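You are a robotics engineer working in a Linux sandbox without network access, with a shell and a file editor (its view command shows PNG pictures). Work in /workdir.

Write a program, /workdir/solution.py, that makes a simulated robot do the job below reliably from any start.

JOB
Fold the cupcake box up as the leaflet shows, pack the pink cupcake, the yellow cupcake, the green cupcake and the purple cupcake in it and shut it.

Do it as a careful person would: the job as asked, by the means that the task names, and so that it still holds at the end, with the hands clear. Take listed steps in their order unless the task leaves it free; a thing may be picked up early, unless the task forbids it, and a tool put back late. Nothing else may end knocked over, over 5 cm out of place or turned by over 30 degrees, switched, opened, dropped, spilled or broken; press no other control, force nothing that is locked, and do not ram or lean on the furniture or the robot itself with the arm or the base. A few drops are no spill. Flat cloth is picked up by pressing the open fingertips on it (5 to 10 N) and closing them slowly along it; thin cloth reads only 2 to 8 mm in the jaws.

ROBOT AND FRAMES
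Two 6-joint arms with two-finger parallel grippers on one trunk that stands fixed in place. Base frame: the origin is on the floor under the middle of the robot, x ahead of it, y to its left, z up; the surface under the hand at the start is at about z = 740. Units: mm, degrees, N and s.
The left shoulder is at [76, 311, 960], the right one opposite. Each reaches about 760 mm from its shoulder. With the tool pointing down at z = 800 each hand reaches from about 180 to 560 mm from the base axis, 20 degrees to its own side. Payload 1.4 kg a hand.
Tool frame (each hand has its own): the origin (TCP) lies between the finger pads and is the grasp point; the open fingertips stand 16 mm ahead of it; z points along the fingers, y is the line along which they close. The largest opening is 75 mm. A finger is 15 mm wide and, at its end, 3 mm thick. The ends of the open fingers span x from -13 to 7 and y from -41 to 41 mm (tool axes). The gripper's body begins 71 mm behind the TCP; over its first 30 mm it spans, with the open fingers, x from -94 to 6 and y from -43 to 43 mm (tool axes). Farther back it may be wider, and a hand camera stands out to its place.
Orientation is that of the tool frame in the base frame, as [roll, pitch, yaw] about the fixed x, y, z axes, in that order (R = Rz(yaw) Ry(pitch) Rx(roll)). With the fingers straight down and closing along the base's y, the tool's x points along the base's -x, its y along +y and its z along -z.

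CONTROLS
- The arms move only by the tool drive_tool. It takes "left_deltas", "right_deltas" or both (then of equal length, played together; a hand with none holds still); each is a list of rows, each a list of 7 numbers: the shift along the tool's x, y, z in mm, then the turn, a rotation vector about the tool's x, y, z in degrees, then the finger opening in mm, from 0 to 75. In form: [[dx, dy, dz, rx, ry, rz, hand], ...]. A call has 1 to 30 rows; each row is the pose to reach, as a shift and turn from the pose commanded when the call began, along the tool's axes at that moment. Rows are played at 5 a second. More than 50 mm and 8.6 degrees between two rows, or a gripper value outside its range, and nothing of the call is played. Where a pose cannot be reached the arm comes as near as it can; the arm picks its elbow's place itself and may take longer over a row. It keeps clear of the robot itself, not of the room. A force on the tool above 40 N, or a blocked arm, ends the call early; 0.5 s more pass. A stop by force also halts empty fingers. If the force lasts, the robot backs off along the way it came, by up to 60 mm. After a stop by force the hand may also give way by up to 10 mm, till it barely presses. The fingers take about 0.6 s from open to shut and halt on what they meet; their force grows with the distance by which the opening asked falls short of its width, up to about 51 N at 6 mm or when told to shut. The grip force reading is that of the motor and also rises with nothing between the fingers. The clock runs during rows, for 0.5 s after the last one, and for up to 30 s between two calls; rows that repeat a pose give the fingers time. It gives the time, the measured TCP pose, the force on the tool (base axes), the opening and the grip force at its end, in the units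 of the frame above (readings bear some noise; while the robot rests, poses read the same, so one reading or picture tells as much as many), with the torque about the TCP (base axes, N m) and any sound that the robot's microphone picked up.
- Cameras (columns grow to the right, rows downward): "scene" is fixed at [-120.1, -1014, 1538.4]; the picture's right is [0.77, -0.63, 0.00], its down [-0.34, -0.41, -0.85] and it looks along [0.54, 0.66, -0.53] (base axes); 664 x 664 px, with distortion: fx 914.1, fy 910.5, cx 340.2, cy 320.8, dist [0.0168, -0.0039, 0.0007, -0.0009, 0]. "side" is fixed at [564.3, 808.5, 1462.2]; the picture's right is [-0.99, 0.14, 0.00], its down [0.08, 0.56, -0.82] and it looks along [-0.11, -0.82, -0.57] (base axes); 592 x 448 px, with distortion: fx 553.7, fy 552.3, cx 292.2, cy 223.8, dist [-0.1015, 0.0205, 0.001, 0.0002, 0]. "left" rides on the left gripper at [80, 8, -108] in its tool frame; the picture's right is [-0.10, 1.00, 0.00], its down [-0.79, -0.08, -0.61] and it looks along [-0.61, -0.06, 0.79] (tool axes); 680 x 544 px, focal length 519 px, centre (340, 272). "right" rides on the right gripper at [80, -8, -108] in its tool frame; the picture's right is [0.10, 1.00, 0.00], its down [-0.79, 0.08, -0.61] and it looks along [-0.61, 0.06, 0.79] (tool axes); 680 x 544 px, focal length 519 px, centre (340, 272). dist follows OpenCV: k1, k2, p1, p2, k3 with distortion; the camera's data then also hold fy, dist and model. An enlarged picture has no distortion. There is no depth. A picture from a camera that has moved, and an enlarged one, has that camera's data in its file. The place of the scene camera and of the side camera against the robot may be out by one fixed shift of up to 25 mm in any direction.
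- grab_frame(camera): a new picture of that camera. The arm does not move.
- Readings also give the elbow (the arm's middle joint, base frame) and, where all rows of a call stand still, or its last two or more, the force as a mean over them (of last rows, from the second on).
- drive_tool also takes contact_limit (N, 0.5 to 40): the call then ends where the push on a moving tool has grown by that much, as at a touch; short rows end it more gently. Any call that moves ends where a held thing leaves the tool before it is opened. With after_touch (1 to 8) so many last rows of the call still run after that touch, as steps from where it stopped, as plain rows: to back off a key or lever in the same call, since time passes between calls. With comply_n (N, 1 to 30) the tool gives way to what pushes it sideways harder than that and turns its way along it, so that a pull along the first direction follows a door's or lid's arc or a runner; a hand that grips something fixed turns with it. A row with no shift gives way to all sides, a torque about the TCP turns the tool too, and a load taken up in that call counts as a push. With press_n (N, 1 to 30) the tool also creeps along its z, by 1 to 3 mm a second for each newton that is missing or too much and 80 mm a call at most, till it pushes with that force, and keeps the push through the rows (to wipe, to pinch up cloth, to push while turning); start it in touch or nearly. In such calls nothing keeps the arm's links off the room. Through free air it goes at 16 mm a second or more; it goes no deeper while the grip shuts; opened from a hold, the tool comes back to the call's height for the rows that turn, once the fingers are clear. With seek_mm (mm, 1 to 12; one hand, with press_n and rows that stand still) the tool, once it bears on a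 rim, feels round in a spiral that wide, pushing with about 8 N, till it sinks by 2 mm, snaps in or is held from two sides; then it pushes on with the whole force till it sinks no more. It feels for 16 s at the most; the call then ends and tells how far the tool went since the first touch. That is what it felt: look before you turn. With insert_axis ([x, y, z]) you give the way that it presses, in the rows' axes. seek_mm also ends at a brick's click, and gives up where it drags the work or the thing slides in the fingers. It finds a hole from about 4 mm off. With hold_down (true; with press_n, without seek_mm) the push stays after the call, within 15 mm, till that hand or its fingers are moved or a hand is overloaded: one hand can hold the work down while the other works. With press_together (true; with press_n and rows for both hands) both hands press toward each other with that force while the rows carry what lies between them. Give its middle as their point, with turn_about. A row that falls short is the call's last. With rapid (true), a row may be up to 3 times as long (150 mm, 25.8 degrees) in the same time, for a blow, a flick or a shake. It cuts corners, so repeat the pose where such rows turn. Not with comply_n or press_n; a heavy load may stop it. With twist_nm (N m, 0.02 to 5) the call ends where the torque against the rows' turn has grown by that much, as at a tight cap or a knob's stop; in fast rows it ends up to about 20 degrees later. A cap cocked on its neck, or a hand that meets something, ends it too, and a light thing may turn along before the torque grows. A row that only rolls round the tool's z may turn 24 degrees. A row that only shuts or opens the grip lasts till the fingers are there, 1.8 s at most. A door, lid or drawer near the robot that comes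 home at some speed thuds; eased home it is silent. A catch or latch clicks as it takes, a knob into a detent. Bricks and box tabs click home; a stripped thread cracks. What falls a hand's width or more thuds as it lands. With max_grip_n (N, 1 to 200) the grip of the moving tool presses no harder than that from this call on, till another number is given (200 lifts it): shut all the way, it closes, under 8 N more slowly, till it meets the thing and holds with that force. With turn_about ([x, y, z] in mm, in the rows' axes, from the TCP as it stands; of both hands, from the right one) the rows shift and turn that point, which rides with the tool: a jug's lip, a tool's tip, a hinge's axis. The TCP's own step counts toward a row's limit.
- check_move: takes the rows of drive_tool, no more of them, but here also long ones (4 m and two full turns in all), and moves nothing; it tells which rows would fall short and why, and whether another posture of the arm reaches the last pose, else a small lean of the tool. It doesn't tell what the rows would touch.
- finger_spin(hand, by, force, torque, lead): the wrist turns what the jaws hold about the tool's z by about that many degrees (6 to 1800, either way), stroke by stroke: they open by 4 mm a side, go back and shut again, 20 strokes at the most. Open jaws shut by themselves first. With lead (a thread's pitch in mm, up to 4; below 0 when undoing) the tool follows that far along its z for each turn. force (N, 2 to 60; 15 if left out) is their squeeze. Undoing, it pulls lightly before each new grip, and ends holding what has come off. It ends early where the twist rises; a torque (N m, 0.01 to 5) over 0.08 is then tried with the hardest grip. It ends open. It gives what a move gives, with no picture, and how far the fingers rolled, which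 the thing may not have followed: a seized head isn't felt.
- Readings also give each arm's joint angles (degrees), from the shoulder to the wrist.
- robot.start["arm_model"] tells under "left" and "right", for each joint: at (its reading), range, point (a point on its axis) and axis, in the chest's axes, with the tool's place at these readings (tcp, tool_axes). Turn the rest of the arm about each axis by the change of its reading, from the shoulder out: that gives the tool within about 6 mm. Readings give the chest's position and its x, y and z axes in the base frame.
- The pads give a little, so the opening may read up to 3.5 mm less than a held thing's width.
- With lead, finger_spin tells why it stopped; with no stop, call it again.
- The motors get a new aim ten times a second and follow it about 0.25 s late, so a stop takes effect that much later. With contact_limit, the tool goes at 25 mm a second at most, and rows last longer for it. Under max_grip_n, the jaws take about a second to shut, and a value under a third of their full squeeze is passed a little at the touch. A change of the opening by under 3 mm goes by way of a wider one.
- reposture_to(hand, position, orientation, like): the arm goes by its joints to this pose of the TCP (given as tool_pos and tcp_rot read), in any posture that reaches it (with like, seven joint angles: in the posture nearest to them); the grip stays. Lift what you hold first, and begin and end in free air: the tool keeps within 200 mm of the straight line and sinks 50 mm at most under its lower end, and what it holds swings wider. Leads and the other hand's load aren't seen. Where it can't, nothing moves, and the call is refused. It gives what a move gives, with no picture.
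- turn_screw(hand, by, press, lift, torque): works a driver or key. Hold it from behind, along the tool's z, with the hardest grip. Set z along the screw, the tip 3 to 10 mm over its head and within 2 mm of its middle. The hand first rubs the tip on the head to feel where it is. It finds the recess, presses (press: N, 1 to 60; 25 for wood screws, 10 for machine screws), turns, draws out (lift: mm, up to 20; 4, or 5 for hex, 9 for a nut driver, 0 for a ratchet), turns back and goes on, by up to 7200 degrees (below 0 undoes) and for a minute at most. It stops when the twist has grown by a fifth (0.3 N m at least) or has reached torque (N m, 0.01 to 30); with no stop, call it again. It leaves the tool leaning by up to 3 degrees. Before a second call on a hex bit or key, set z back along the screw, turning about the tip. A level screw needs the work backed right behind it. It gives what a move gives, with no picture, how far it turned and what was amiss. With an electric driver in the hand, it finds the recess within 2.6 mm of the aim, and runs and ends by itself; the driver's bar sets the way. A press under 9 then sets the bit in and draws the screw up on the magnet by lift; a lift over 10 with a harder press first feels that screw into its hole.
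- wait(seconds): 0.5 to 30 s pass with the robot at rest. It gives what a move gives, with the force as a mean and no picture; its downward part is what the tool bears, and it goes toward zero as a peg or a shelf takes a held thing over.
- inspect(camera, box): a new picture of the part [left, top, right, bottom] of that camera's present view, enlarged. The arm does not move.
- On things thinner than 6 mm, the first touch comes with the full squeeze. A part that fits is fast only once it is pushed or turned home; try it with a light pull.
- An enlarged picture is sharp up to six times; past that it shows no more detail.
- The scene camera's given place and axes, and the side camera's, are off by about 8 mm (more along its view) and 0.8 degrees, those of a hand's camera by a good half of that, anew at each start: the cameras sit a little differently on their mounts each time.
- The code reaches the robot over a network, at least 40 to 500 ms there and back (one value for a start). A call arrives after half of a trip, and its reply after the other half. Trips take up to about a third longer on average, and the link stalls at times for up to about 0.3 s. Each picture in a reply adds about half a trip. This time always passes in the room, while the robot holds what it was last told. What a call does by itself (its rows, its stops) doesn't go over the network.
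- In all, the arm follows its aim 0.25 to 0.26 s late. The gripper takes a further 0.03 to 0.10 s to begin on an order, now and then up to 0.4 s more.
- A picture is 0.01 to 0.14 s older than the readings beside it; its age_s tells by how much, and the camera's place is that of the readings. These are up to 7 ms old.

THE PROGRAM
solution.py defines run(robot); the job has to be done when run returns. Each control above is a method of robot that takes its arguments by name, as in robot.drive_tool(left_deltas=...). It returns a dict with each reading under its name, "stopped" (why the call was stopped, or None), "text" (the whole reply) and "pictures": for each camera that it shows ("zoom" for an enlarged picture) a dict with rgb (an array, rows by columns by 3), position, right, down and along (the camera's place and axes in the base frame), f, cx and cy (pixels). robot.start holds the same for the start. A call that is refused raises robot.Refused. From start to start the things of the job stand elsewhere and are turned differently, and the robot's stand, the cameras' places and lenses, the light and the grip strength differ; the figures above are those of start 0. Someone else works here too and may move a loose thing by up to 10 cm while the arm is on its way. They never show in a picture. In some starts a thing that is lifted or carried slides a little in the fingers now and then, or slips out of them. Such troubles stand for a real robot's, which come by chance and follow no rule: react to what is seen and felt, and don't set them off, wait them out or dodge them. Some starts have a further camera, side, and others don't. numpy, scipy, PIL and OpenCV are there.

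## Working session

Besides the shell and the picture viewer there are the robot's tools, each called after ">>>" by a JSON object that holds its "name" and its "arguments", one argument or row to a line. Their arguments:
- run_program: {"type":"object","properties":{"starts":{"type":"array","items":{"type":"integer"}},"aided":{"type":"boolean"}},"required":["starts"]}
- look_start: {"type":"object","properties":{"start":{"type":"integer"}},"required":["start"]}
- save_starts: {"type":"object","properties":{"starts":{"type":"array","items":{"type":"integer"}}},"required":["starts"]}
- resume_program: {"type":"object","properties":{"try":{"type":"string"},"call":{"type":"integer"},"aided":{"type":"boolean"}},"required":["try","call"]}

Start 0 reads:
time: 0.0
left_tool_pos: [331.4, 519.8, 951.2]
left_tcp_rot: [179.1, -0.1, -179.9]
left_wrist_force: [-0.9, 0.2, 0.0]
left_moment: [0.0, 0.04, 0.0]
left_opening: 74.9
left_gripper_force: 0.0
left_joint angles: [-34.6, 24.8, 0.0, 80.9, 73.9, 90.8, -34.4]
left_elbow: [167.2, 372.9, 1200.2]
right_tool_pos: [309.2, -124.3, 952.0]
right_tcp_rot: [179.8, -0.1, 180.0]
right_wrist_force: [0.5, -1.0, -0.4]
right_moment: [0.01, 0.04, 0.03]
right_opening: 75.4
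right_gripper_force: 0.1
right_joint angles: [30.8, 15.5, 0.0, 93.3, 71.1, 89.8, 30.7]
right_elbow: [137.8, -255.7, 1216.0]
chest position: [-0.0, 0.0, 960.0]
chest axes: [[1.0, -0.0004, 0.0], [0.0004, 1.0, 0.0], [0.0, 0.0, 1.0]]
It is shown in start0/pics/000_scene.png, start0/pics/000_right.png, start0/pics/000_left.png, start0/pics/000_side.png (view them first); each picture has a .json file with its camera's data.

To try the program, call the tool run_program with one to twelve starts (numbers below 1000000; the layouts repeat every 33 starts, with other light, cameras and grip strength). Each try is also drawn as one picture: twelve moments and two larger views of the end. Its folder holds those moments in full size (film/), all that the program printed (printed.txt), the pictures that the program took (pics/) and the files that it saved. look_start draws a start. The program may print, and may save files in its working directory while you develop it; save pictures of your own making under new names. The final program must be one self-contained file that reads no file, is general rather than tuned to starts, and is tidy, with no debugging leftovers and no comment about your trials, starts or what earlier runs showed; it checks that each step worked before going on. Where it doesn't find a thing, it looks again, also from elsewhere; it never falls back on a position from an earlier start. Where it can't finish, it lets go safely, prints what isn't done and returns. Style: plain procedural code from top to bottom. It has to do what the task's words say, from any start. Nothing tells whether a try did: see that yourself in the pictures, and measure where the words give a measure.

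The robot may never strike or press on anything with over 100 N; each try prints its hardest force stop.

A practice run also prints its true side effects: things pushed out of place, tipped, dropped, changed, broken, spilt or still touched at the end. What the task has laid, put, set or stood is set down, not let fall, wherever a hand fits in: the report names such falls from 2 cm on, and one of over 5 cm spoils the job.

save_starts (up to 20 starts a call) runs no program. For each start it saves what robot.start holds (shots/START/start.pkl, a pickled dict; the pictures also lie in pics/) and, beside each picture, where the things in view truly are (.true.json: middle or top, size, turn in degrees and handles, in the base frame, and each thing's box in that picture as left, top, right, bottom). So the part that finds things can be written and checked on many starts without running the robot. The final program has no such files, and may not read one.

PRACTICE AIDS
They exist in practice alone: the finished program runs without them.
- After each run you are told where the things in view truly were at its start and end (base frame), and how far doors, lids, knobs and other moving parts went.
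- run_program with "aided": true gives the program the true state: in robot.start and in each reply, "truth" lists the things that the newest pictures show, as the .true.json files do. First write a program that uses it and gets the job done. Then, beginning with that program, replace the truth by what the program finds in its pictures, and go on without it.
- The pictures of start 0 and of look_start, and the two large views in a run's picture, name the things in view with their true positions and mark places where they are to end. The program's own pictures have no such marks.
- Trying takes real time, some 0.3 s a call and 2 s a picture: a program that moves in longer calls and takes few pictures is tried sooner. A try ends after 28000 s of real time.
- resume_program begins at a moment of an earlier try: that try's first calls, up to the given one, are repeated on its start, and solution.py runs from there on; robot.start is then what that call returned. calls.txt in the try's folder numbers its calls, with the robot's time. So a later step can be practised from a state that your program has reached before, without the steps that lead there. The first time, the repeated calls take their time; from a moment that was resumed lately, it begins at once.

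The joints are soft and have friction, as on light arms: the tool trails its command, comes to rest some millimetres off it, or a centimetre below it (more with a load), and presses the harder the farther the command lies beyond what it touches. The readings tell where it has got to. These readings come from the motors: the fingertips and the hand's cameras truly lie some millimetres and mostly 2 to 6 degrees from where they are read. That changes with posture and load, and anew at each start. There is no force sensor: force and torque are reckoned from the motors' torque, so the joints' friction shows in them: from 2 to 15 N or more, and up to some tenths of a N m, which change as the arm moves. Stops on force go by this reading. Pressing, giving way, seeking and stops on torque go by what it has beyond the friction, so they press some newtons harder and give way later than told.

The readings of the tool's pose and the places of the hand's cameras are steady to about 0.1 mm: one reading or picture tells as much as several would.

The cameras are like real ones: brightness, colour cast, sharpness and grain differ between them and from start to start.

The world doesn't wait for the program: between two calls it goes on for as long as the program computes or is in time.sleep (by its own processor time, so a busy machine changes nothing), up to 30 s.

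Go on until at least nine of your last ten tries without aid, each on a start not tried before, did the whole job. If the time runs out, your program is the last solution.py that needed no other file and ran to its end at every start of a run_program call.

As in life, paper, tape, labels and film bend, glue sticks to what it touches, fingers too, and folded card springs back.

```bash
cd /workdir; ls -laR . | head -50; for f in start0/pics/*.json; do echo $f; cat $f; echo; done; nproc; free -g; python3 -V
```

```text
.:
total 16
drwxr-xr-x  4 agent agent 4096 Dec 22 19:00 .
drwxr-xr-x 22 root  root  4096 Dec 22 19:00 ..
drwxr-xr-x  2 agent agent 4096 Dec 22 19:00 pics
drwxr-xr-x  3 agent agent 4096 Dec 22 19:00 start0

./pics:
total 8
drwxr-xr-x 2 agent agent 4096 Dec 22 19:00 .
drwxr-xr-x 4 agent agent 4096 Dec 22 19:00 ..

./start0:
total 12
drwxr-xr-x 3 agent agent 4096 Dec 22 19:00 .
drwxr-xr-x 4 agent agent 4096 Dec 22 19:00 ..
drwxr-xr-x 2 agent agent 4096 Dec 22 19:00 pics

./start0/pics:
total 1628
drwxr-xr-x 2 agent agent   4096 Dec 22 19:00 .
drwxr-xr-x 3 agent agent   4096 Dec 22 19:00 ..
-rw-r--r-- 1 agent agent    197 Jan  1  1970 000_left.json
-rw-r--r-- 1 agent agent 369140 Jan  1  1970 000_left.png
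-rw-r--r-- 1 agent agent    197 Jan  1  1970 000_right.json
-rw-r--r-- 1 agent agent 415935 Jan  1  1970 000_right.png
-rw-r--r-- 1 agent agent    277 Jan  1  1970 000_scene.json
-rw-r--r-- 1 agent agent 506804 Jan  1  1970 000_scene.png
-rw-r--r-- 1 agent agent    272 Jan  1  1970 000_side.json
-rw-r--r-- 1 agent agent 342981 Jan  1  1970 000_side.png
start0/pics/000_left.json
{"position": [251.6, 524.9, 1058.9], "right": [0.0943, 0.9954, 0.0179], "down": [0.7882, -0.0856, 0.6093], "along": [0.6081, -0.0434, -0.7926], "f": 519.3, "cx": 340.0, "cy": 272.0, "age_s": 0.027}
start0/pics/000_right.json
{"position": [230.2, -132.0, 1059.8], "right": [-0.0993, 0.9951, 0.0064], "down": [0.7879, 0.0746, 0.6114], "along": [0.6078, 0.0657, -0.7913], "f": 519.3, "cx": 340.0, "cy": 272.0, "age_s": 0.028}
start0/pics/000_scene.json
{"position": [-120.1, -1014.0, 1538.4], "right": [0.7749, -0.632, 0.0], "down": [-0.3351, -0.4109, -0.8479], "along": [0.5359, 0.6571, -0.5302], "f": 914.1, "cx": 340.2, "cy": 320.8, "fy": 910.5, "dist": [0.0168, -0.0039, 0.0007, -0.0009, 0], "model": "radial", "age_s": 0.107}
start0/pics/000_side.json
{"position": [564.3, 808.5, 1462.2], "right": [-0.9906, 0.1371, 0.0], "down": [0.0776, 0.5609, -0.8243], "along": [-0.113, -0.8165, -0.5662], "f": 553.7, "cx": 292.2, "cy": 223.8, "fy": 552.3, "dist": [-0.1015, 0.0205, 0.001, 0.0002, 0], "model": "radial", "age_s": 0.088}
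2
               total        used        free      shared  buff/cache   available
Mem:               3           0           3           0           0           3
Swap:              0           0           0
Python 3.13.15
```

View /workdir/start0/pics/000_scene.png

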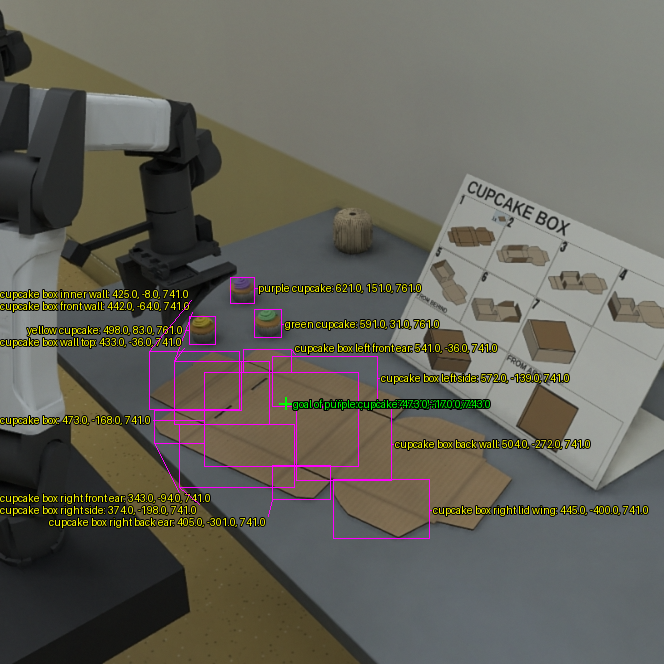

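View /workdir/start0/pics/000_right.png

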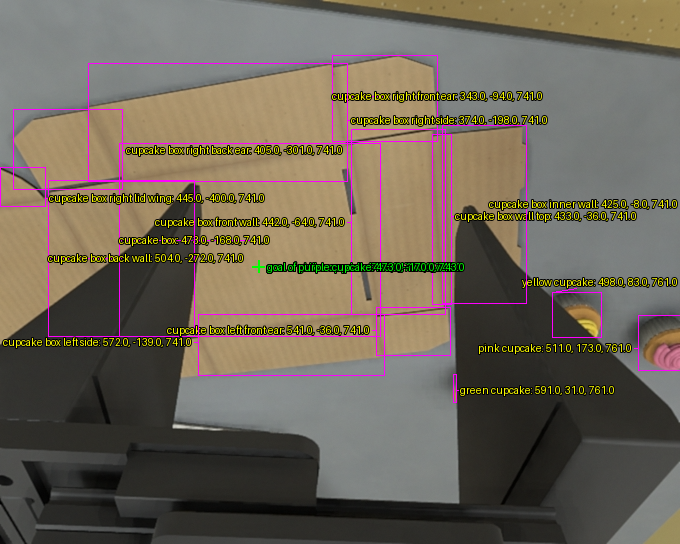

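View /workdir/start0/pics/000_left.png

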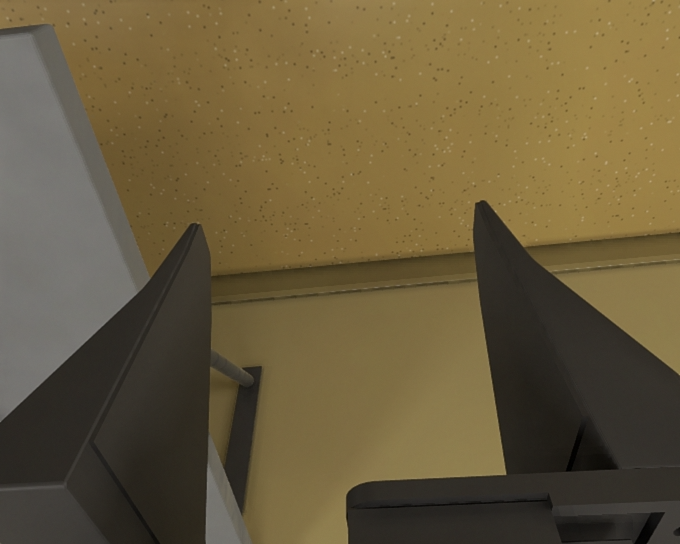

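View /workdir/start0/pics/000_side.png

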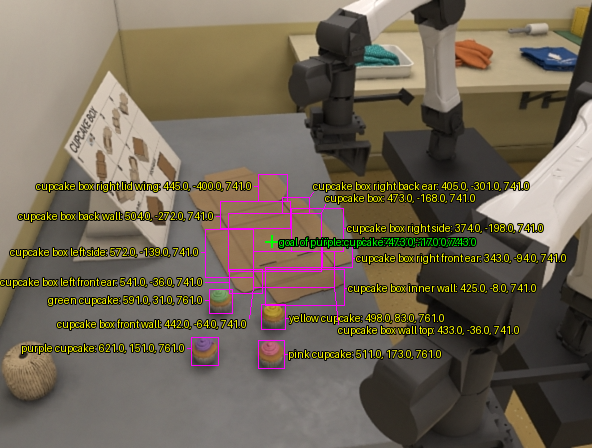

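>>> {"name": "save_starts", "arguments": {
  "starts": [0,1,2,3,4,5,6,7,8,9,10,11,12,13,14,15,16,17,18,19]
}}

```text
shots/0: start.pkl, pics/000_scene.true.json, pics/000_right.true.json, pics/000_left.true.json, pics/000_side.true.json
shots/1: start.pkl, pics/000_scene.true.json, pics/000_right.true.json, pics/000_left.true.json, pics/000_side.true.json
shots/2: start.pkl, pics/000_scene.true.json, pics/000_right.true.json, pics/000_left.true.json, pics/000_side.true.json
shots/3: start.pkl, pics/000_scene.true.json, pics/000_right.true.json, pics/000_left.true.json, pics/000_side.true.json
shots/4: start.pkl, pics/000_scene.true.json, pics/000_right.true.json, pics/000_left.true.json, pics/000_side.true.json
shots/5: start.pkl, pics/000_scene.true.json, pics/000_right.true.json, pics/000_left.true.json, pics/000_side.true.json
shots/6: start.pkl, pics/000_scene.true.json, pics/000_right.true.json, pics/000_left.true.json, pics/000_side.true.json
shots/7: start.pkl, pics/000_scene.true.json, pics/000_right.true.json, pics/000_left.true.json, pics/000_side.true.json
shots/8: start.pkl, pics/000_scene.true.json, pics/000_right.true.json, pics/000_left.true.json, pics/000_side.true.json
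shots/9: start.pkl, pics/000_scene.true.json, pics/000_right.true.json, pics/000_left.true.json, pics/000_side.true.json
shots/10: start.pkl, pics/000_scene.true.json, pics/000_right.true.json, pics/000_left.true.json, pics/000_side.true.json
shots/11: start.pkl, pics/000_scene.true.json, pics/000_right.true.json, pics/000_left.true.json, pics/000_side.true.json
shots/12: start.pkl, pics/000_scene.true.json, pics/000_right.true.json, pics/000_left.true.json, pics/000_side.true.json
shots/13: start.pkl, pics/000_scene.true.json, pics/000_right.true.json, pics/000_left.true.json, pics/000_side.true.json
shots/14: start.pkl, pics/000_scene.true.json, pics/000_right.true.json, pics/000_left.true.json, pics/000_side.true.json
shots/15: start.pkl, pics/000_scene.true.json, pics/000_right.true.json, pics/000_left.true.json, pics/000_side.true.json
shots/16: start.pkl, pics/000_scene.true.json, pics/000_right.true.json, pics/000_left.true.json, pics/000_side.true.json
shots/17: start.pkl, pics/000_scene.true.json, pics/000_right.true.json, pics/000_left.true.json, pics/000_side.true.json
shots/18: start.pkl, pics/000_scene.true.json, pics/000_right.true.json, pics/000_left.true.json, pics/000_side.true.json
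shots/19: start.pkl, pics/000_scene.true.json, pics/000_right.true.json, pics/000_left.true.json, pics/000_side.true.json
```

```bash
cd /workdir; cat > solution.py <<'EOF'
from PIL import Image
import json
def run(robot):
    s = robot.start
    print({k:v for k,v in s.items() if k not in ('pictures',)})
    for i,b in enumerate([[410,160,664,414],[410,240,664,494],[420,190,540,310],[510,220,630,340],[410,250,530,370],[500,300,620,440], [544,250,664,370]]):
        r = robot.inspect(camera='scene', box=b)
        print(r['text'])
        Image.fromarray(r['pictures']['zoom']['rgb']).save(f'z{i}.png')
EOF
```

```text
(no output)
```

>>> {"name": "run_program", "arguments": {
  "starts": [0],
  "aided": true
}}

```text
start 0: the program ran to its end; ended at 5 s after 7 calls; force stops 0; side effects: none; picture: runs/002_start0/film.png
truly, at the start (base frame, mm): cupcake box middle [473.0, -168.0, 741.0], turned -163.0 degrees; pink cupcake middle [511.0, 173.0, 761.0], turned -126.0 degrees; cupcake box inside top [473.0, -170.0, 743.0], turned -163.0 degrees; yellow cupcake middle [498.0, 83.0, 761.0], turned -34.0 degrees; green cupcake middle [591.0, 31.0, 761.0], turned -16.0 degrees; purple cupcake middle [621.0, 151.0, 761.0], turned -171.0 degrees; cupcake box right front ear middle [343.0, -94.0, 741.0], turned to -0.0 degrees (shut 90.0, open 0.0); cupcake box right side middle [374.0, -198.0, 741.0], turned to -0.0 degrees (shut 90.0, open 0.0); cupcake box front wall middle [442.0, -64.0, 741.0], turned to -0.0 degrees (shut 90.0, open 0.0); cupcake box wall top middle [433.0, -36.0, 741.0], turned to -0.0 degrees (shut 90.0, open 0.0); cupcake box inner wall middle [425.0, -8.0, 741.0], turned to -0.0 degrees (shut 90.0, open 0.0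); cupcake box right back ear middle [405.0, -301.0, 741.0], turned to 0.0 degrees (shut 90.0, open 0.0); cupcake box back wall middle [504.0, -272.0, 741.0], turned to -0.0 degrees (shut 90.0, open 0.0); cupcake box left front ear middle [541.0, -36.0, 741.0], turned to -0.0 degrees (shut 90.0, open 0.0); cupcake box left side middle [572.0, -139.0, 741.0], turned to -0.0 degrees (shut 90.0, open 0.0); cupcake box right lid wing middle [445.0, -400.0, 741.0], turned to 0.0 degrees (shut 90.0, open 0.0)
truly, at the end (base frame, mm): cupcake box middle [473.0, -168.0, 741.0], turned -163.0 degrees; pink cupcake middle [511.0, 173.0, 761.0], turned -126.0 degrees; cupcake box inside top [473.0, -170.0, 743.0], turned -163.0 degrees; yellow cupcake middle [498.0, 83.0, 761.0], turned -34.0 degrees; green cupcake middle [591.0, 31.0, 761.0], turned -16.0 degrees; purple cupcake middle [621.0, 151.0, 761.0], turned -171.0 degrees; cupcake box right front ear middle [343.0, -94.0, 741.0], turned to -0.0 degrees (shut 90.0, open 0.0); cupcake box right side middle [374.0, -198.0, 741.0], turned to -0.0 degrees (shut 90.0, open 0.0); cupcake box front wall middle [442.0, -64.0, 741.0], turned to -0.0 degrees (shut 90.0, open 0.0); cupcake box wall top middle [433.0, -36.0, 741.0], turned to -0.0 degrees (shut 90.0, open 0.0); cupcake box inner wall middle [425.0, -8.0, 741.0], turned to -0.0 degrees (shut 90.0, open 0.0); cupcake box right back ear middle [405.0, -301.0, 741.0], turned to 0.0 degrees (shut 90.0, open 0.0); cupcake box back wall middle [504.0, -272.0, 741.0], turned to -0.0 degrees (shut 90.0, open 0.0); cupcake box left front ear middle [541.0, -36.0, 741.0], turned to -0.0 degrees (shut 90.0, open 0.0); cupcake box left side middle [572.0, -139.0, 741.0],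 turned to -0.0 degrees (shut 90.0, open 0.0); cupcake box right lid wing middle [445.0, -400.0, 741.0], turned to 0.0 degrees (shut 90.0, open 0.0)
truly, parts that move: cupcake box right front ear turns from 90 (shut) to 0 (open) degrees: -0 at the start, -0 to -0 on the way, -0 at the end; cupcake box right side turns from 90 (shut) to 0 (open) degrees: -0 at the start, -0 to -0 on the way, -0 at the end; cupcake box front wall turns from 90 (shut) to 0 (open) degrees: -0 at the start, -0 to -0 on the way, -0 at the end; cupcake box wall top turns from 90 (shut) to 0 (open) degrees: -0 at the start, -0 to -0 on the way, -0 at the end; cupcake box inner wall turns from 90 (shut) to 0 (open) degrees: -0 at the start, -0 to -0 on the way, -0 at the end; cupcake box right back ear turns from 90 (shut) to 0 (open) degrees: 0 at the start, 0 to 0 on the way, 0 at the end; cupcake box back wall turns from 90 (shut) to 0 (open) degrees: -0 at the start, -0 to -0 on the way, -0 at the end; cupcake box left front ear turns from 90 (shut) to 0 (open) degrees: -0 at the start, -0 to -0 on the way, -0 at the end
moves': 'turns', 'axis': [-0.96, -0.29, 0.0], 'pivot': [496.0, -246.0, 741.0], 'now': -0.0, 'shut_open': [90.0, 0.0]}, {'name': 'cupcake box left front ear', 'centre': [541.0, -36.0, 741.0], 'handles': [[524.0, -17.0, 741.0]], 'moves': 'turns', 'axis': [0.96, 0.29, 0.0], 'pivot': [550.0, -64.0, 741.0], 'now': -0.0, 'shut_open': [90.0, 0.0]}, {'name': 'cupcake box left side', 'centre': [572.0, -139.0, 741.0], 'moves': 'turns', 'axis': [0.29, -0.96, 0.0], 'pivot': [546.0, -146.0, 741.0], 'now': -0.0, 'shut_open': [90.0, 0.0]}, {'name': 'cupcake box right lid wing', 'centre': [445.0, -400.0, 741.0], 'handles': [[433.0, -417.0, 741.0]], 'moves': 'turns', 'axis': [-0.29, 0.96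, 0.0], 'pivot': [464.0, -391.0, 741.0], 'now': 0.0, 'shut_open': [90.0, 0.0]}], 'arm_model': {'left': {'at': [-34.59, 24.75, 0.0, 80.91, 73.91, 90.78, -34.43], 'range': [[-148.0, 173.0], [-88.0, 118.0], [0.0, 0.0], [2.0, 175.0], [-88.0, 88.0], [2.0, 178.0], [-118.0, 118.0]], 'point': [[60.0, 300.0, -40.9], [76.5, 311.3, 0.0], [76.5, 311.3, 0.0], [167.5, 374.1, 239.7], [375.0, 517.2, 231.4], [408.0, 540.0, 157.7], [375.4, 518.1, 122.1]], 'axis': [[0.0, 0.0, -1.0], [-0.5677, 0.8232, 0.0], [0.0, 0.0, 0.0], [-0.5677, 0.8232, 0.0], [-0.5677, 0.8232, 0.0], [0.8232, 0.5677, 0.0075], [0.0016, -0.0154, 0.9999]], 'slides': [False, False, False, False, False, False, False], 'tcp': [331.2, 520.0, -8.8], 'tool_axes': [[-1.0, -0.0028, 0.0015], [-0.0028, 0.9999, 0.0154], [-0.0016, 0.0154, -0.9999]]}, 'right': {'at': [30.78, 15.5, 0.0, 93.35, 71.12, 89.75, 30.72], 'range': [[-148.0, 173.0], [-88.0, 118.0], [0.0, 0.0], [2.0, 175.0], [-88.0, 88.0], [2.0, 178.0], [-118.0, 118.0]], 'point': [[60.0, -300.0, -40.9], [77.2, -289.7, 0.0], [77.2, -289.7, 0.0], [137.8, -253.6, 254.4], [353.6, -125.0, 232.0], [387.6, -104.8, 158.0], [353.6, -124.9, 122.7]], 'axis': [[0.0, 0.0, 1.0], [-0.5118, 0.8591, 0.0], [0.0, 0.0, 0.0], [-0.5118, 0.8591, 0.0], [-0.5118, 0.8591, 0.0], [-0.8591, -0.5118, -0.0005], [-0.0018, 0.004, -1.0]], 'slides': [False, False, False, False, False, False, False], 'tcp': [309.4, -124.4, -8.2], 'tool_axes': [[-1.0, -0.0011, 0.0018], [-0.0011, 1.0, 0.004], [-0.0018, 0.004, -1.0]]}}}
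2.60 times; it has an f, cx and cy of its own
2.61 times; it has an f, cx and cy of its own
5.51 times; it has an f, cx and cy of its own
5.51 times; it has an f, cx and cy of its own
5.51 times; it has an f, cx and cy of its own
4.73 times; it has an f, cx and cy of its own
5.51 times; it has an f, cx and cy of its own
```

```bash
cd /workdir; ls -R runs | head -50; cat runs/002_start0/calls.txt; cat shots/0/pics/000_scene.true.json; echo; head -c 3000 runs/002_start0/printed.txt
```

```text
runs:
002_start0

runs/002_start0:
calls.txt
film
film.png
pics
printed.txt
solution.py
z0.png
z1.png
z2.png
z3.png
z4.png
z5.png
z6.png

runs/002_start0/film:
00_0s.png
01_0s.png
02_0s.png
03_0s.png
04_0s.png
05_0s.png
06_5s.png
07_5s.png
08_5s.png
09_5s.png
10_5s.png
11_5s.png

runs/002_start0/pics:
000_left.json
000_left.png
000_right.json
000_right.png
000_scene.json
000_scene.png
000_side.json
000_side.png
001_zoom.json
001_zoom.png
002_zoom.json
002_zoom.png
003_zoom.json
003_zoom.png
004_zoom.json
004_zoom.png
005_zoom.json
1 0.2 s inspect
2 0.9 s inspect
3 1.6 s inspect
4 2.4 s inspect
5 3.1 s inspect
6 3.8 s inspect
7 4.5 s inspect
{"time_s": 0.0, "things": [{"name": "cupcake box", "centre": [473.0, -168.0, 741.0], "size": [153.0, 163.0, 3.0], "yaw": -163.0, "tilt": 0, "foot_top_z": [740.0, 743.0], "box": [204, 372, 358, 466]}, {"name": "pink cupcake", "centre": [511.0, 173.0, 761.0], "size": [43.0, 43.0, 43.0], "yaw": -126.0, "tilt": 0, "foot_top_z": [740.0, 783.0]}, {"name": "cupcake box inside", "top": [473.0, -170.0, 743.0], "size": [126.0, 126.0], "yaw": -163.0}, {"name": "yellow cupcake", "centre": [498.0, 83.0, 761.0], "size": [43.0, 43.0, 43.0], "yaw": -34.0, "tilt": 0, "foot_top_z": [740.0, 783.0], "box": [189, 316, 215, 344]}, {"name": "green cupcake", "centre":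 [591.0, 31.0, 761.0], "size": [43.0, 43.0, 43.0], "yaw": -16.0, "tilt": 0, "foot_top_z": [740.0, 783.0], "box": [254, 309, 281, 337]}, {"name": "purple cupcake", "centre": [621.0, 151.0, 761.0], "size": [43.0, 43.0, 43.0], "yaw": -171.0, "tilt": 0, "foot_top_z": [740.0, 783.0], "box": [230, 277, 254, 303]}, {"name": "cupcake box right front ear", "centre": [343.0, -94.0, 741.0], "handles": [[341.0, -72.0, 741.0]], "moves": "turns", "axis": [0.96, 0.29, 0.0], "pivot": [351.0, -123.0, 741.0], "now": -0.0, "shut_open": [90.0, 0.0], "box": [154, 410, 204, 443]}, {"name": "cupcake box right side", "centre": [374.0, -198.0, 741.0], "moves": "turns", "axis": [-0.29, 0.96, 0.0], "pivot": [399.0, -190.0, 741.0], "now": -0.0, "shut_open": [90.0, 0.0], "box": [179, 424, 294, 487]}, {"name": "cupcake box front wall", "centre": [442.0, -64.0, 741.0], "moves": "turns", "axis": [0.96, 0.29, 0.0], "pivot": [449.0, -90.0, 741.0], "now": -0.0, "shut_open": [90.0, 0.0], "box": [174, 361, 269, 424]}, {"name": "cupcake box wall top", "centre": [433.0, -36.0, 741.0], "moves": "turns", "axis": [0.96, 0.29, 0.0], "pivot": [434.0, -39.0, 741.0], "now": -0.0, "shut_open": [90.0, 0.0], "box": [174, 361, 241, 410]}, {"name": "cupcake box inner wall", "centre": [425.0, -8.0, 741.0], "handles": [[420.0, 10.0, 741.0]], "moves": "turns", "axis": [0.96, 0.29, 0.0], "pivot": [432.0, -33.0, 741.0], "now": -0.0, "shut_open": [90.0, 0.0], "box": [149, 351, 239, 409]}, {"name": "cupcake box right back ear", "centre": [405.0, -301.0, 741.0], "handles": [[415.0, -321.0, 741.0]], "moves": "turns", "axis": [-0.96, -0.29, 0.0], "pivot": [396.0, -273.0, 741.0], "now": 0.0, "shut_open": [90.0, 0.0], "box": [272, 465, 330, 499]}, {"name": "cupcake box back wall", "centre": [504.0, -272.0, 741.0], "moves": "turns",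 "axis": [-0.96, -0.29, 0.0], "pivot": [496.0, -246.0, 741.0], "now": -0.0, "shut_open": [90.0, 0.0], "box": [296, 407, 391, 480]}, {"name": "cupcake box left front ear", "centre": [541.0, -36.0, 741.0], "handles": [[524.0, -17.0, 741.0]], "moves": "turns", "axis": [0.96, 0.29, 0.0], "pivot": [550.0, -64.0, 741.0], "now": -0.0, "shut_open": [90.0, 0.0], "box": [243, 349, 291, 372]}, {"name": "cupcake box left side", "centre": [572.0, -139.0, 741.0], "moves": "turns", "axis": [0.29, -0.96, 0.0], "pivot": [546.0, -146.0, 741.0], "now": -0.0, "shut_open": [90.0, 0.0], "box": [272, 356, 377, 406]}, {"name": "cupcake box right lid wing", "centre": [445.0, -400.0, 741.0], "handles": [[433.0, -417.0, 741.0]], "moves": "turns", "axis": [-0.29, 0.96, 0.0], "pivot": [464.0, -391.0, 741.0], "now": 0.0, "shut_open": [90.0, 0.0], "box": [333, 479, 429, 538]}]}
{'stopped': None, 'text': 'time: 0.0\nleft_tool_pos: [331.4, 519.8, 951.2]\nleft_tcp_rot: [179.1, -0.1, -179.9]\nleft_wrist_force: [-0.9, 0.2, 0.0]\nleft_moment: [0.0, 0.04, 0.0]\nleft_opening: 74.9\nleft_gripper_force: 0.0\nleft_joint angles: [-34.6, 24.8, 0.0, 80.9, 73.9, 90.8, -34.4]\nleft_elbow: [167.2, 372.9, 1200.2]\nright_tool_pos: [309.2, -124.3, 952.0]\nright_tcp_rot: [179.8, -0.1, 180.0]\nright_wrist_force: [0.5, -1.0, -0.4]\nright_moment: [0.01, 0.04, 0.03]\nright_opening: 75.4\nright_gripper_force: 0.1\nright_joint angles: [30.8, 15.5, 0.0, 93.3, 71.1, 89.8, 30.7]\nright_elbow: [137.8, -255.7, 1216.0]\nchest position: [-0.0, 0.0, 960.0]\nchest axes: [[1.0, -0.0004, 0.0], [0.0004, 1.0, 0.0], [0.0, 0.0, 1.0]]', 'time': 0.0, 'left_tool_pos': [331.4, 519.8, 951.2], 'left_tcp_rot': [179.1, -0.1, -179.9], 'left_wrist_force': [-0.9, 0.2, 0.0], 'left_moment': [0.0, 0.04, 0.0], 'left_opening': 74.9, 'left_gripper_force': 0.0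, 'left_joint angles': [-34.6, 24.8, 0.0, 80.9, 73.9, 90.8, -34.4], 'left_elbow': [167.2, 372.9, 1200.2], 'right_tool_pos': [309.2, -124.3, 952.0], 'right_tcp_rot': [179.8, -0.1, 180.0], 'right_wrist_force': [0.5, -1.0, -0.4], 'right_moment': [0.01, 0.04, 0.03], 'right_opening': 75.4, 'right_gripper_force': 0.1, 'right_joint angles': [30.8, 15.5, 0.0, 93.3, 71.1, 89.8, 30.7], 'right_elbow': [137.8, -255.7, 1216.0], 'chest position': [-0.0, 0.0, 960.0], 'chest axes': [[1.0, -0.0004, 0.0], [0.0004, 1.0, 0.0], [0.0, 0.0, 1.0]], 'truth': [{'name': 'cupcake box', 'centre': [473.0, -168.0, 741.0], 'size': [153.0, 163.0, 3.0], 'yaw': -163.0, 'tilt': 0, 'foot_top_z': [740.0, 743.0]}, {'name': 'pink cupcake', 'centre': [511.0, 173.0, 761.0], 'size': [43.0, 43.0, 43.0], 'yaw': -126.0, 'tilt': 0, 'foot_top_z': [740.0, 783.0]}, {'name': 'cupcake box inside', 'top': [473.0, -170.0, 743.0], 'size': [126.0, 126.0], 'yaw': -163.0}, {'name': 'yellow cupcake', 'centre': [498.0, 83.0, 761.0], 'size': [43.0, 43.0, 43.0], 'yaw': -34.0, 'tilt': 0, 'foot_top_z': [740.0, 783.0]}, {'name': 'green cupcake', 'centre': [591.0, 31.0, 761.0], 'size': [43.0, 43.0, 43.0], 'yaw': -16.0, 'tilt': 0, 'foot_top_z': [740.0, 783.0]}, {'name': 'purple cupcake', 'centre': [621.0, 151.0, 761.0], 'size': [43.0, 43.0, 43.0], 'yaw': -171.0, 'tilt': 0, 'foot_top_z': [740.0, 783.0]}, {'name': 'cupcake box right front ear', 'centre': [343.0, -94.0, 741.0], 'handles': [[341.0, -72.0, 741.0]], 'moves': 'turns', 'axis': [0.96, 0.29, 0.0], 'pivot': [351.0, -123.0, 741.0], 'now': -0.0, 'shut_open': [90.0, 0.0]}, {'name': 'cupcake box right side', 'centre': [374.0, -198.0, 741.0], 'moves': 'turns', 'axis': [-0.29, 0.96, 0.0], 'pivot': [399.0, -190.0, 741.0], 'now': -0.0, 'shut_open': [90.0, 0.0]}, {'name': 'cupcake box front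 wall', 'centre': [442.0, -64.0, 741.0], 'moves': 'turns', 'axis': [0.96, 0.29, 0.0], 'pivot': [449.0, -90.0, 741.0], 'now': -0.0, 'shut_open': [90.0, 0.0]}, {'name': 'cupcake box wall top', 'centre': [433.0, -36.0, 741.0], 'moves': 'turns', 'axis': [0.96, 
```

View /workdir/runs/002_start0/z0.png

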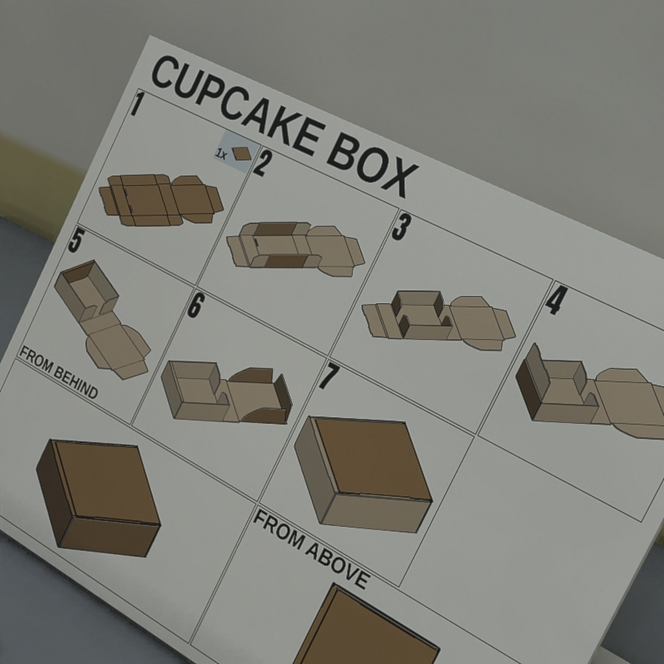

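View /workdir/runs/002_start0/z2.png

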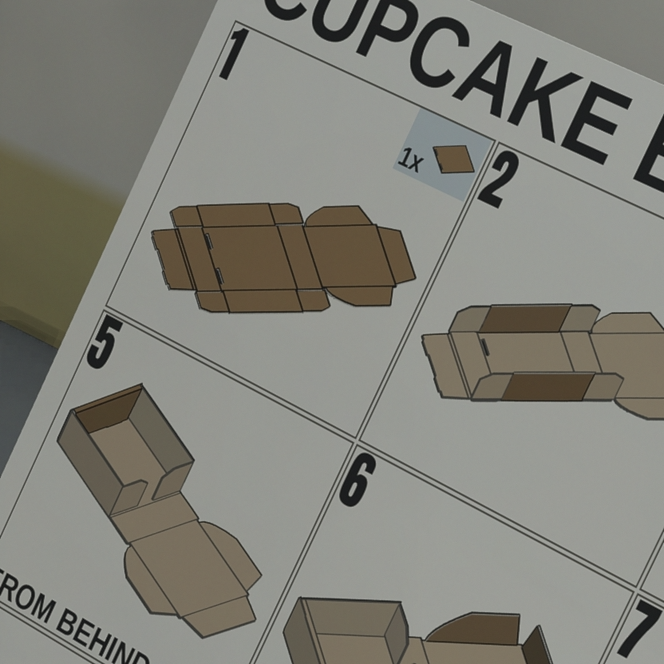

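View /workdir/runs/002_start0/z4.png

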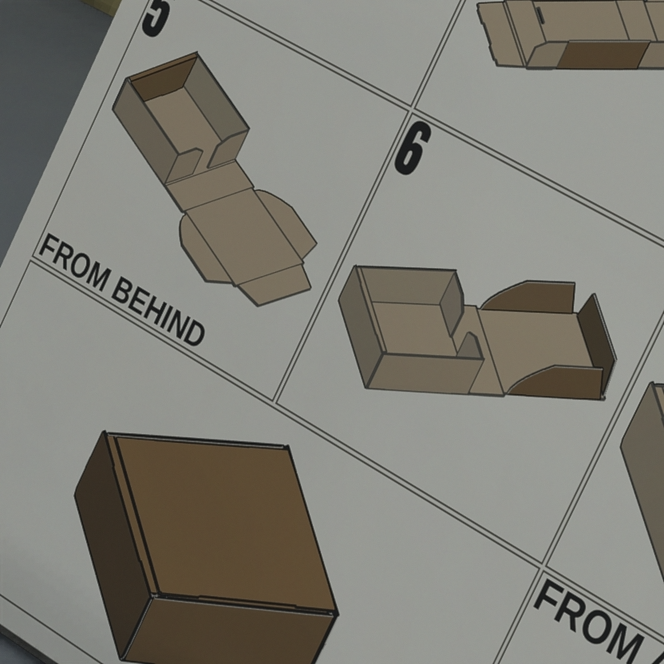

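View /workdir/runs/002_start0/z5.png

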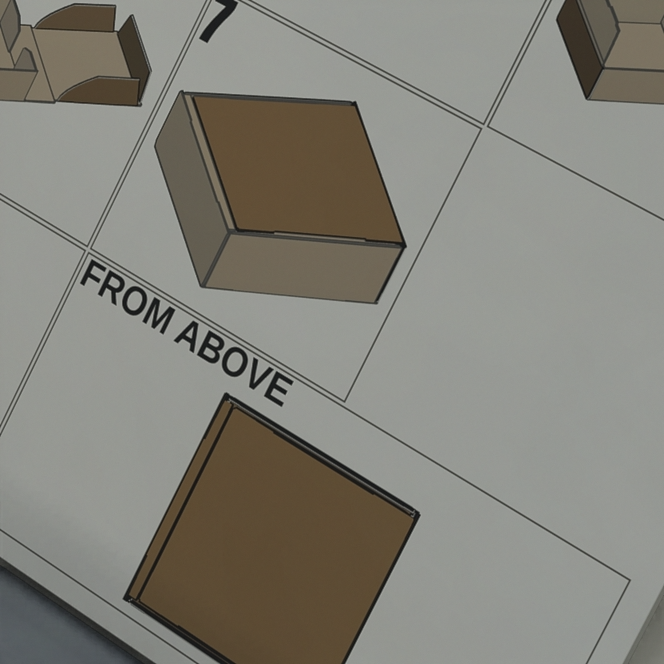

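View /workdir/runs/002_start0/z6.png

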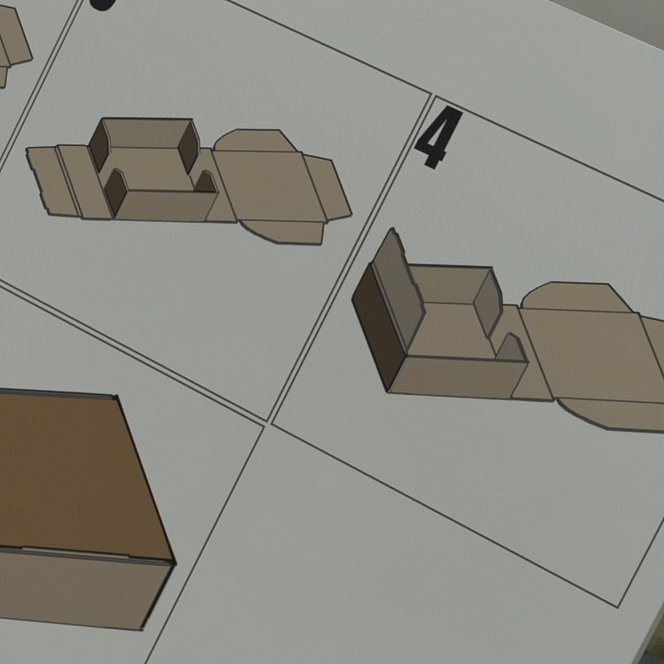

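```bash
cd /workdir; cat > summ.py <<'EOF'
import pickle, json, glob, numpy as np, os
from PIL import Image
for s in range(40):
    if not os.path.exists(f'shots/{s}'): continue
    st = pickle.load(open(f'shots/{s}/start.pkl','rb'))
    th={}
    for f in glob.glob(f'shots/{s}/pics/*.true.json'):
        for t in json.load(open(f))['things']: th[t['name']]=t
    b=th['cupcake box']
    print(s, list(st['pictures']), b['centre'], b['size'], b['yaw'], [ (n.split()[0], th[n]['centre'][:2], th[n]['size'][0]) for n in th if n.endswith('cupcake')], st['left_tool_pos'], st['right_tool_pos'], st['chest position'])
    print('    ', [n for n in th if not n.endswith('cupcake') and not n.startswith('cupcake box')], len(th))
ims=[Image.open(f'shots/{s}/pics/000_scene.png') for s in range(20)]
print([i.size for i in ims])
for k in range(2):
    W=Image.new('RGB',(4*480,3*400))
    for i,im in enumerate(ims[k*12:k*12+12]):
        im=im.copy(); im.thumbnail((480,400)); W.paste(im,((i%4)*480,(i//4)*400))
    W.save(f'pics/m{k}.png')
EOF
python3 summ.py
```

```text
0 ['scene', 'right', 'left', 'side'] [473.0, -168.0, 741.0] [153.0, 163.0, 3.0] -163.0 [('pink', [511.0, 173.0], 43.0), ('yellow', [498.0, 83.0], 43.0), ('green', [591.0, 31.0], 43.0), ('purple', [621.0, 151.0], 43.0)] [331.4, 519.8, 951.2] [309.2, -124.3, 952.0] [-0.0, 0.0, 960.0]
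     [] 16
1 ['scene', 'right', 'left', 'side'] [524.0, -277.0, 741.0] [153.0, 163.0, 3.0] 143.0 [('pink', [457.0, -34.0], 43.0), ('yellow', [528.0, -52.0], 43.0), ('green', [622.0, 226.0], 43.0), ('purple', [637.0, 50.0], 43.0)] [284.2, 426.3, 980.8] [287.9, -166.3, 1005.5] [-0.1, 0.0, 960.2]
     [] 15
2 ['scene', 'right', 'left', 'side'] [401.0, -193.0, 741.0] [153.0, 163.0, 3.0] 148.0 [('pink', [380.0, 91.0], 43.0), ('yellow', [308.0, 167.0], 43.0), ('green', [492.0, 58.0], 43.0), ('purple', [455.0, 141.0], 43.0)] [253.8, 97.2, 1020.2] [304.3, -136.9, 1002.9] [0.2, -0.0, 960.1]
     [] 16
3 ['scene', 'right', 'left', 'side'] [392.0, -222.0, 741.0] [153.0, 163.0, 3.0] -179.0 [('pink', [472.0, 23.0], 43.0), ('yellow', [594.0, 226.0], 43.0), ('green', [550.0, -39.0], 43.0), ('purple', [374.0, 137.0], 43.0)] [355.4, 174.5, 952.4] [291.2, -163.8, 980.1] [-0.2, 0.1, 960.1]
     [] 16
4 ['scene', 'right', 'left', 'side'] [532.0, -214.0, 741.0] [153.0, 163.0, 3.0] 167.0 [('pink', [487.0, 117.0], 43.0), ('yellow', [640.0, 244.0], 43.0), ('green', [624.0, 85.0], 43.0), ('purple', [463.0, 33.0], 43.0)] [310.2, 120.1, 952.2] [259.0, -85.2, 1011.5] [-0.0, 0.0, 960.2]
     [] 14
5 ['scene', 'right', 'left', 'side'] [370.0, -254.0, 741.0] [153.0, 163.0, 3.0] 121.0 [('pink', [360.0, 31.0], 43.0), ('yellow', [566.0, 182.0], 43.0), ('green', [521.0, 47.0], 43.0), ('purple', [704.0, -49.0], 43.0)] [315.1, 108.4, 992.1] [286.2, -174.8, 1019.5] [0.1, 0.0, 960.1]
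     [] 16
6 ['scene', 'right', 'left', 'side'] [556.0, -204.0, 741.0] [153.0, 163.0, 3.0] 59.0 [('pink', [592.0, 140.0], 43.0), ('yellow', [487.0, 340.0], 43.0), ('green', [442.0, 246.0], 43.0), ('purple', [644.0, 220.0], 43.0)] [246.7, 479.6, 998.6] [314.9, -104.0, 951.5] [0.1, 0.1, 960.1]
     [] 16
7 ['scene', 'right', 'left', 'side'] [436.0, -179.0, 741.0] [153.0, 163.0, 3.0] -175.0 [('pink', [341.0, 163.0], 43.0), ('yellow', [513.0, 73.0], 43.0), ('green', [424.0, 92.0], 43.0), ('purple', [460.0, 274.0], 43.0)] [287.8, 171.9, 1027.0] [307.8, -130.3, 974.4] [-0.3, 0.0, 960.0]
     [] 16
8 ['scene', 'right', 'left', 'side'] [433.0, -192.0, 741.0] [153.0, 163.0, 3.0] -142.0 [('pink', [421.0, 324.0], 43.0), ('yellow', [562.0, 154.0], 43.0), ('green', [618.0, 295.0], 43.0), ('purple', [464.0, 68.0], 43.0)] [332.3, 213.0, 951.6] [268.7, -48.2, 951.1] [-0.1, 0.1, 960.1]
     [] 16
9 ['scene', 'right', 'left', 'side'] [437.0, -223.0, 741.0] [153.0, 163.0, 3.0] 178.0 [('pink', [456.0, 33.0], 43.0), ('yellow', [350.0, 187.0], 43.0), ('green', [349.0, 94.0], 43.0), ('purple', [472.0, 194.0], 43.0)] [270.8, 450.5, 997.3] [337.8, -204.9, 950.7] [-0.2, -0.0, 959.9]
     [] 16
10 ['scene', 'right', 'left', 'side'] [413.0, -6.0, 741.0] [153.0, 163.0, 3.0] 173.0 [('pink', [633.0, 80.0], 43.0), ('yellow', [400.0, 282.0], 43.0), ('green', [640.0, 235.0], 43.0), ('purple', [444.0, 352.0], 43.0)] [306.4, 253.9, 1008.6] [270.2, -40.5, 950.4] [-0.2, -0.0, 959.8]
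     [] 16
11 ['scene', 'right', 'left', 'side'] [463.0, -190.0, 741.0] [153.0, 163.0, 3.0] -46.0 [('pink', [566.0, 160.0], 43.0), ('yellow', [456.0, 47.0], 43.0), ('green', [460.0, 240.0], 43.0), ('purple', [745.0, 196.0], 43.0)] [361.5, 164.0, 951.3] [259.5, -82.5, 989.5] [-0.0, 0.0, 960.2]
     [] 16
12 ['scene', 'right', 'left', 'side'] [460.0, -31.0, 741.0] [153.0, 163.0, 3.0] -169.0 [('pink', [489.0, 248.0], 43.0), ('yellow', [649.0, 124.0], 43.0), ('green', [346.0, 222.0], 43.0), ('purple', [311.0, 138.0], 43.0)] [274.3, 185.9, 1023.4] [271.6, -19.4, 950.9] [-0.1, 0.2, 960.0]
     [] 16
13 ['scene', 'right', 'left', 'side'] [327.0, -137.0, 741.0] [153.0, 163.0, 3.0] 161.0 [('pink', [248.0, 98.0], 43.0), ('yellow', [375.0, 232.0], 43.0), ('green', [290.0, 171.0], 43.0), ('purple', [385.0, 315.0], 43.0)] [379.7, 213.6, 951.3] [317.3, -103.3, 952.0] [0.1, -0.0, 959.9]
     [] 16
14 ['scene', 'right', 'left', 'side'] [387.0, -210.0, 741.0] [153.0, 163.0, 3.0] 124.0 [('pink', [539.0, 68.0], 43.0), ('yellow', [625.0, 101.0], 43.0), ('green', [453.0, 82.0], 43.0), ('purple', [594.0, 205.0], 43.0)] [338.3, 510.8, 951.8] [357.2, -167.9, 951.6] [0.0, -0.1, 959.9]
     [] 16
15 ['scene', 'right', 'left', 'side'] [426.0, -211.0, 741.0] [153.0, 163.0, 3.0] -171.0 [('pink', [546.0, 260.0], 43.0), ('yellow', [504.0, 112.0], 43.0), ('green', [577.0, -22.0], 43.0), ('purple', [585.0, 97.0], 43.0)] [318.3, 103.4, 951.6] [352.7, -176.2, 951.7] [0.0, 0.1, 960.2]
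     [] 16
16 ['scene', 'right', 'left', 'side'] [340.0, -202.0, 741.0] [153.0, 163.0, 3.0] -57.0 [('pink', [680.0, 144.0], 43.0), ('yellow', [366.0, 39.0], 43.0), ('green', [558.0, 85.0], 43.0), ('purple', [708.0, 2.0], 43.0)] [276.0, 441.0, 1012.4] [365.2, -247.4, 951.1] [-0.0, 0.1, 960.0]
     [] 16
17 ['scene', 'right', 'left', 'side'] [514.0, -206.0, 741.0] [153.0, 163.0, 3.0] 180.0 [('pink', [394.0, 130.0], 43.0), ('yellow', [497.0, 181.0], 43.0), ('green', [556.0, 54.0], 43.0), ('purple', [664.0, 95.0], 43.0)] [311.8, 124.0, 1002.2] [353.9, -174.3, 951.8] [0.2, -0.2, 959.9]
     [] 16
18 ['scene', 'right', 'left', 'side'] [398.0, -260.0, 741.0] [153.0, 163.0, 3.0] -53.0 [('pink', [501.0, 172.0], 43.0), ('yellow', [528.0, 71.0], 43.0), ('green', [387.0, 30.0], 43.0), ('purple', [680.0, 39.0], 43.0)] [308.9, 125.7, 951.9] [354.8, -173.3, 951.6] [0.1, 0.0, 959.9]
     [] 16
19 ['scene', 'right', 'left', 'side'] [367.0, -119.0, 741.0] [153.0, 163.0, 3.0] -167.0 [('pink', [401.0, 106.0], 43.0), ('yellow', [296.0, 183.0], 43.0), ('green', [505.0, 77.0], 43.0), ('purple', [370.0, 189.0], 43.0)] [289.4, 167.6, 989.9] [305.3, -133.3, 995.8] [0.1, 0.1, 960.0]
     [] 16
[(664, 664), (664, 664), (664, 664), (664, 664), (664, 664), (664, 664), (664, 664), (664, 664), (664, 664), (664, 664), (664, 664), (664, 664), (664, 664), (664, 664), (664, 664), (664, 664), (664, 664), (664, 664), (664, 664), (664, 664)]
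```

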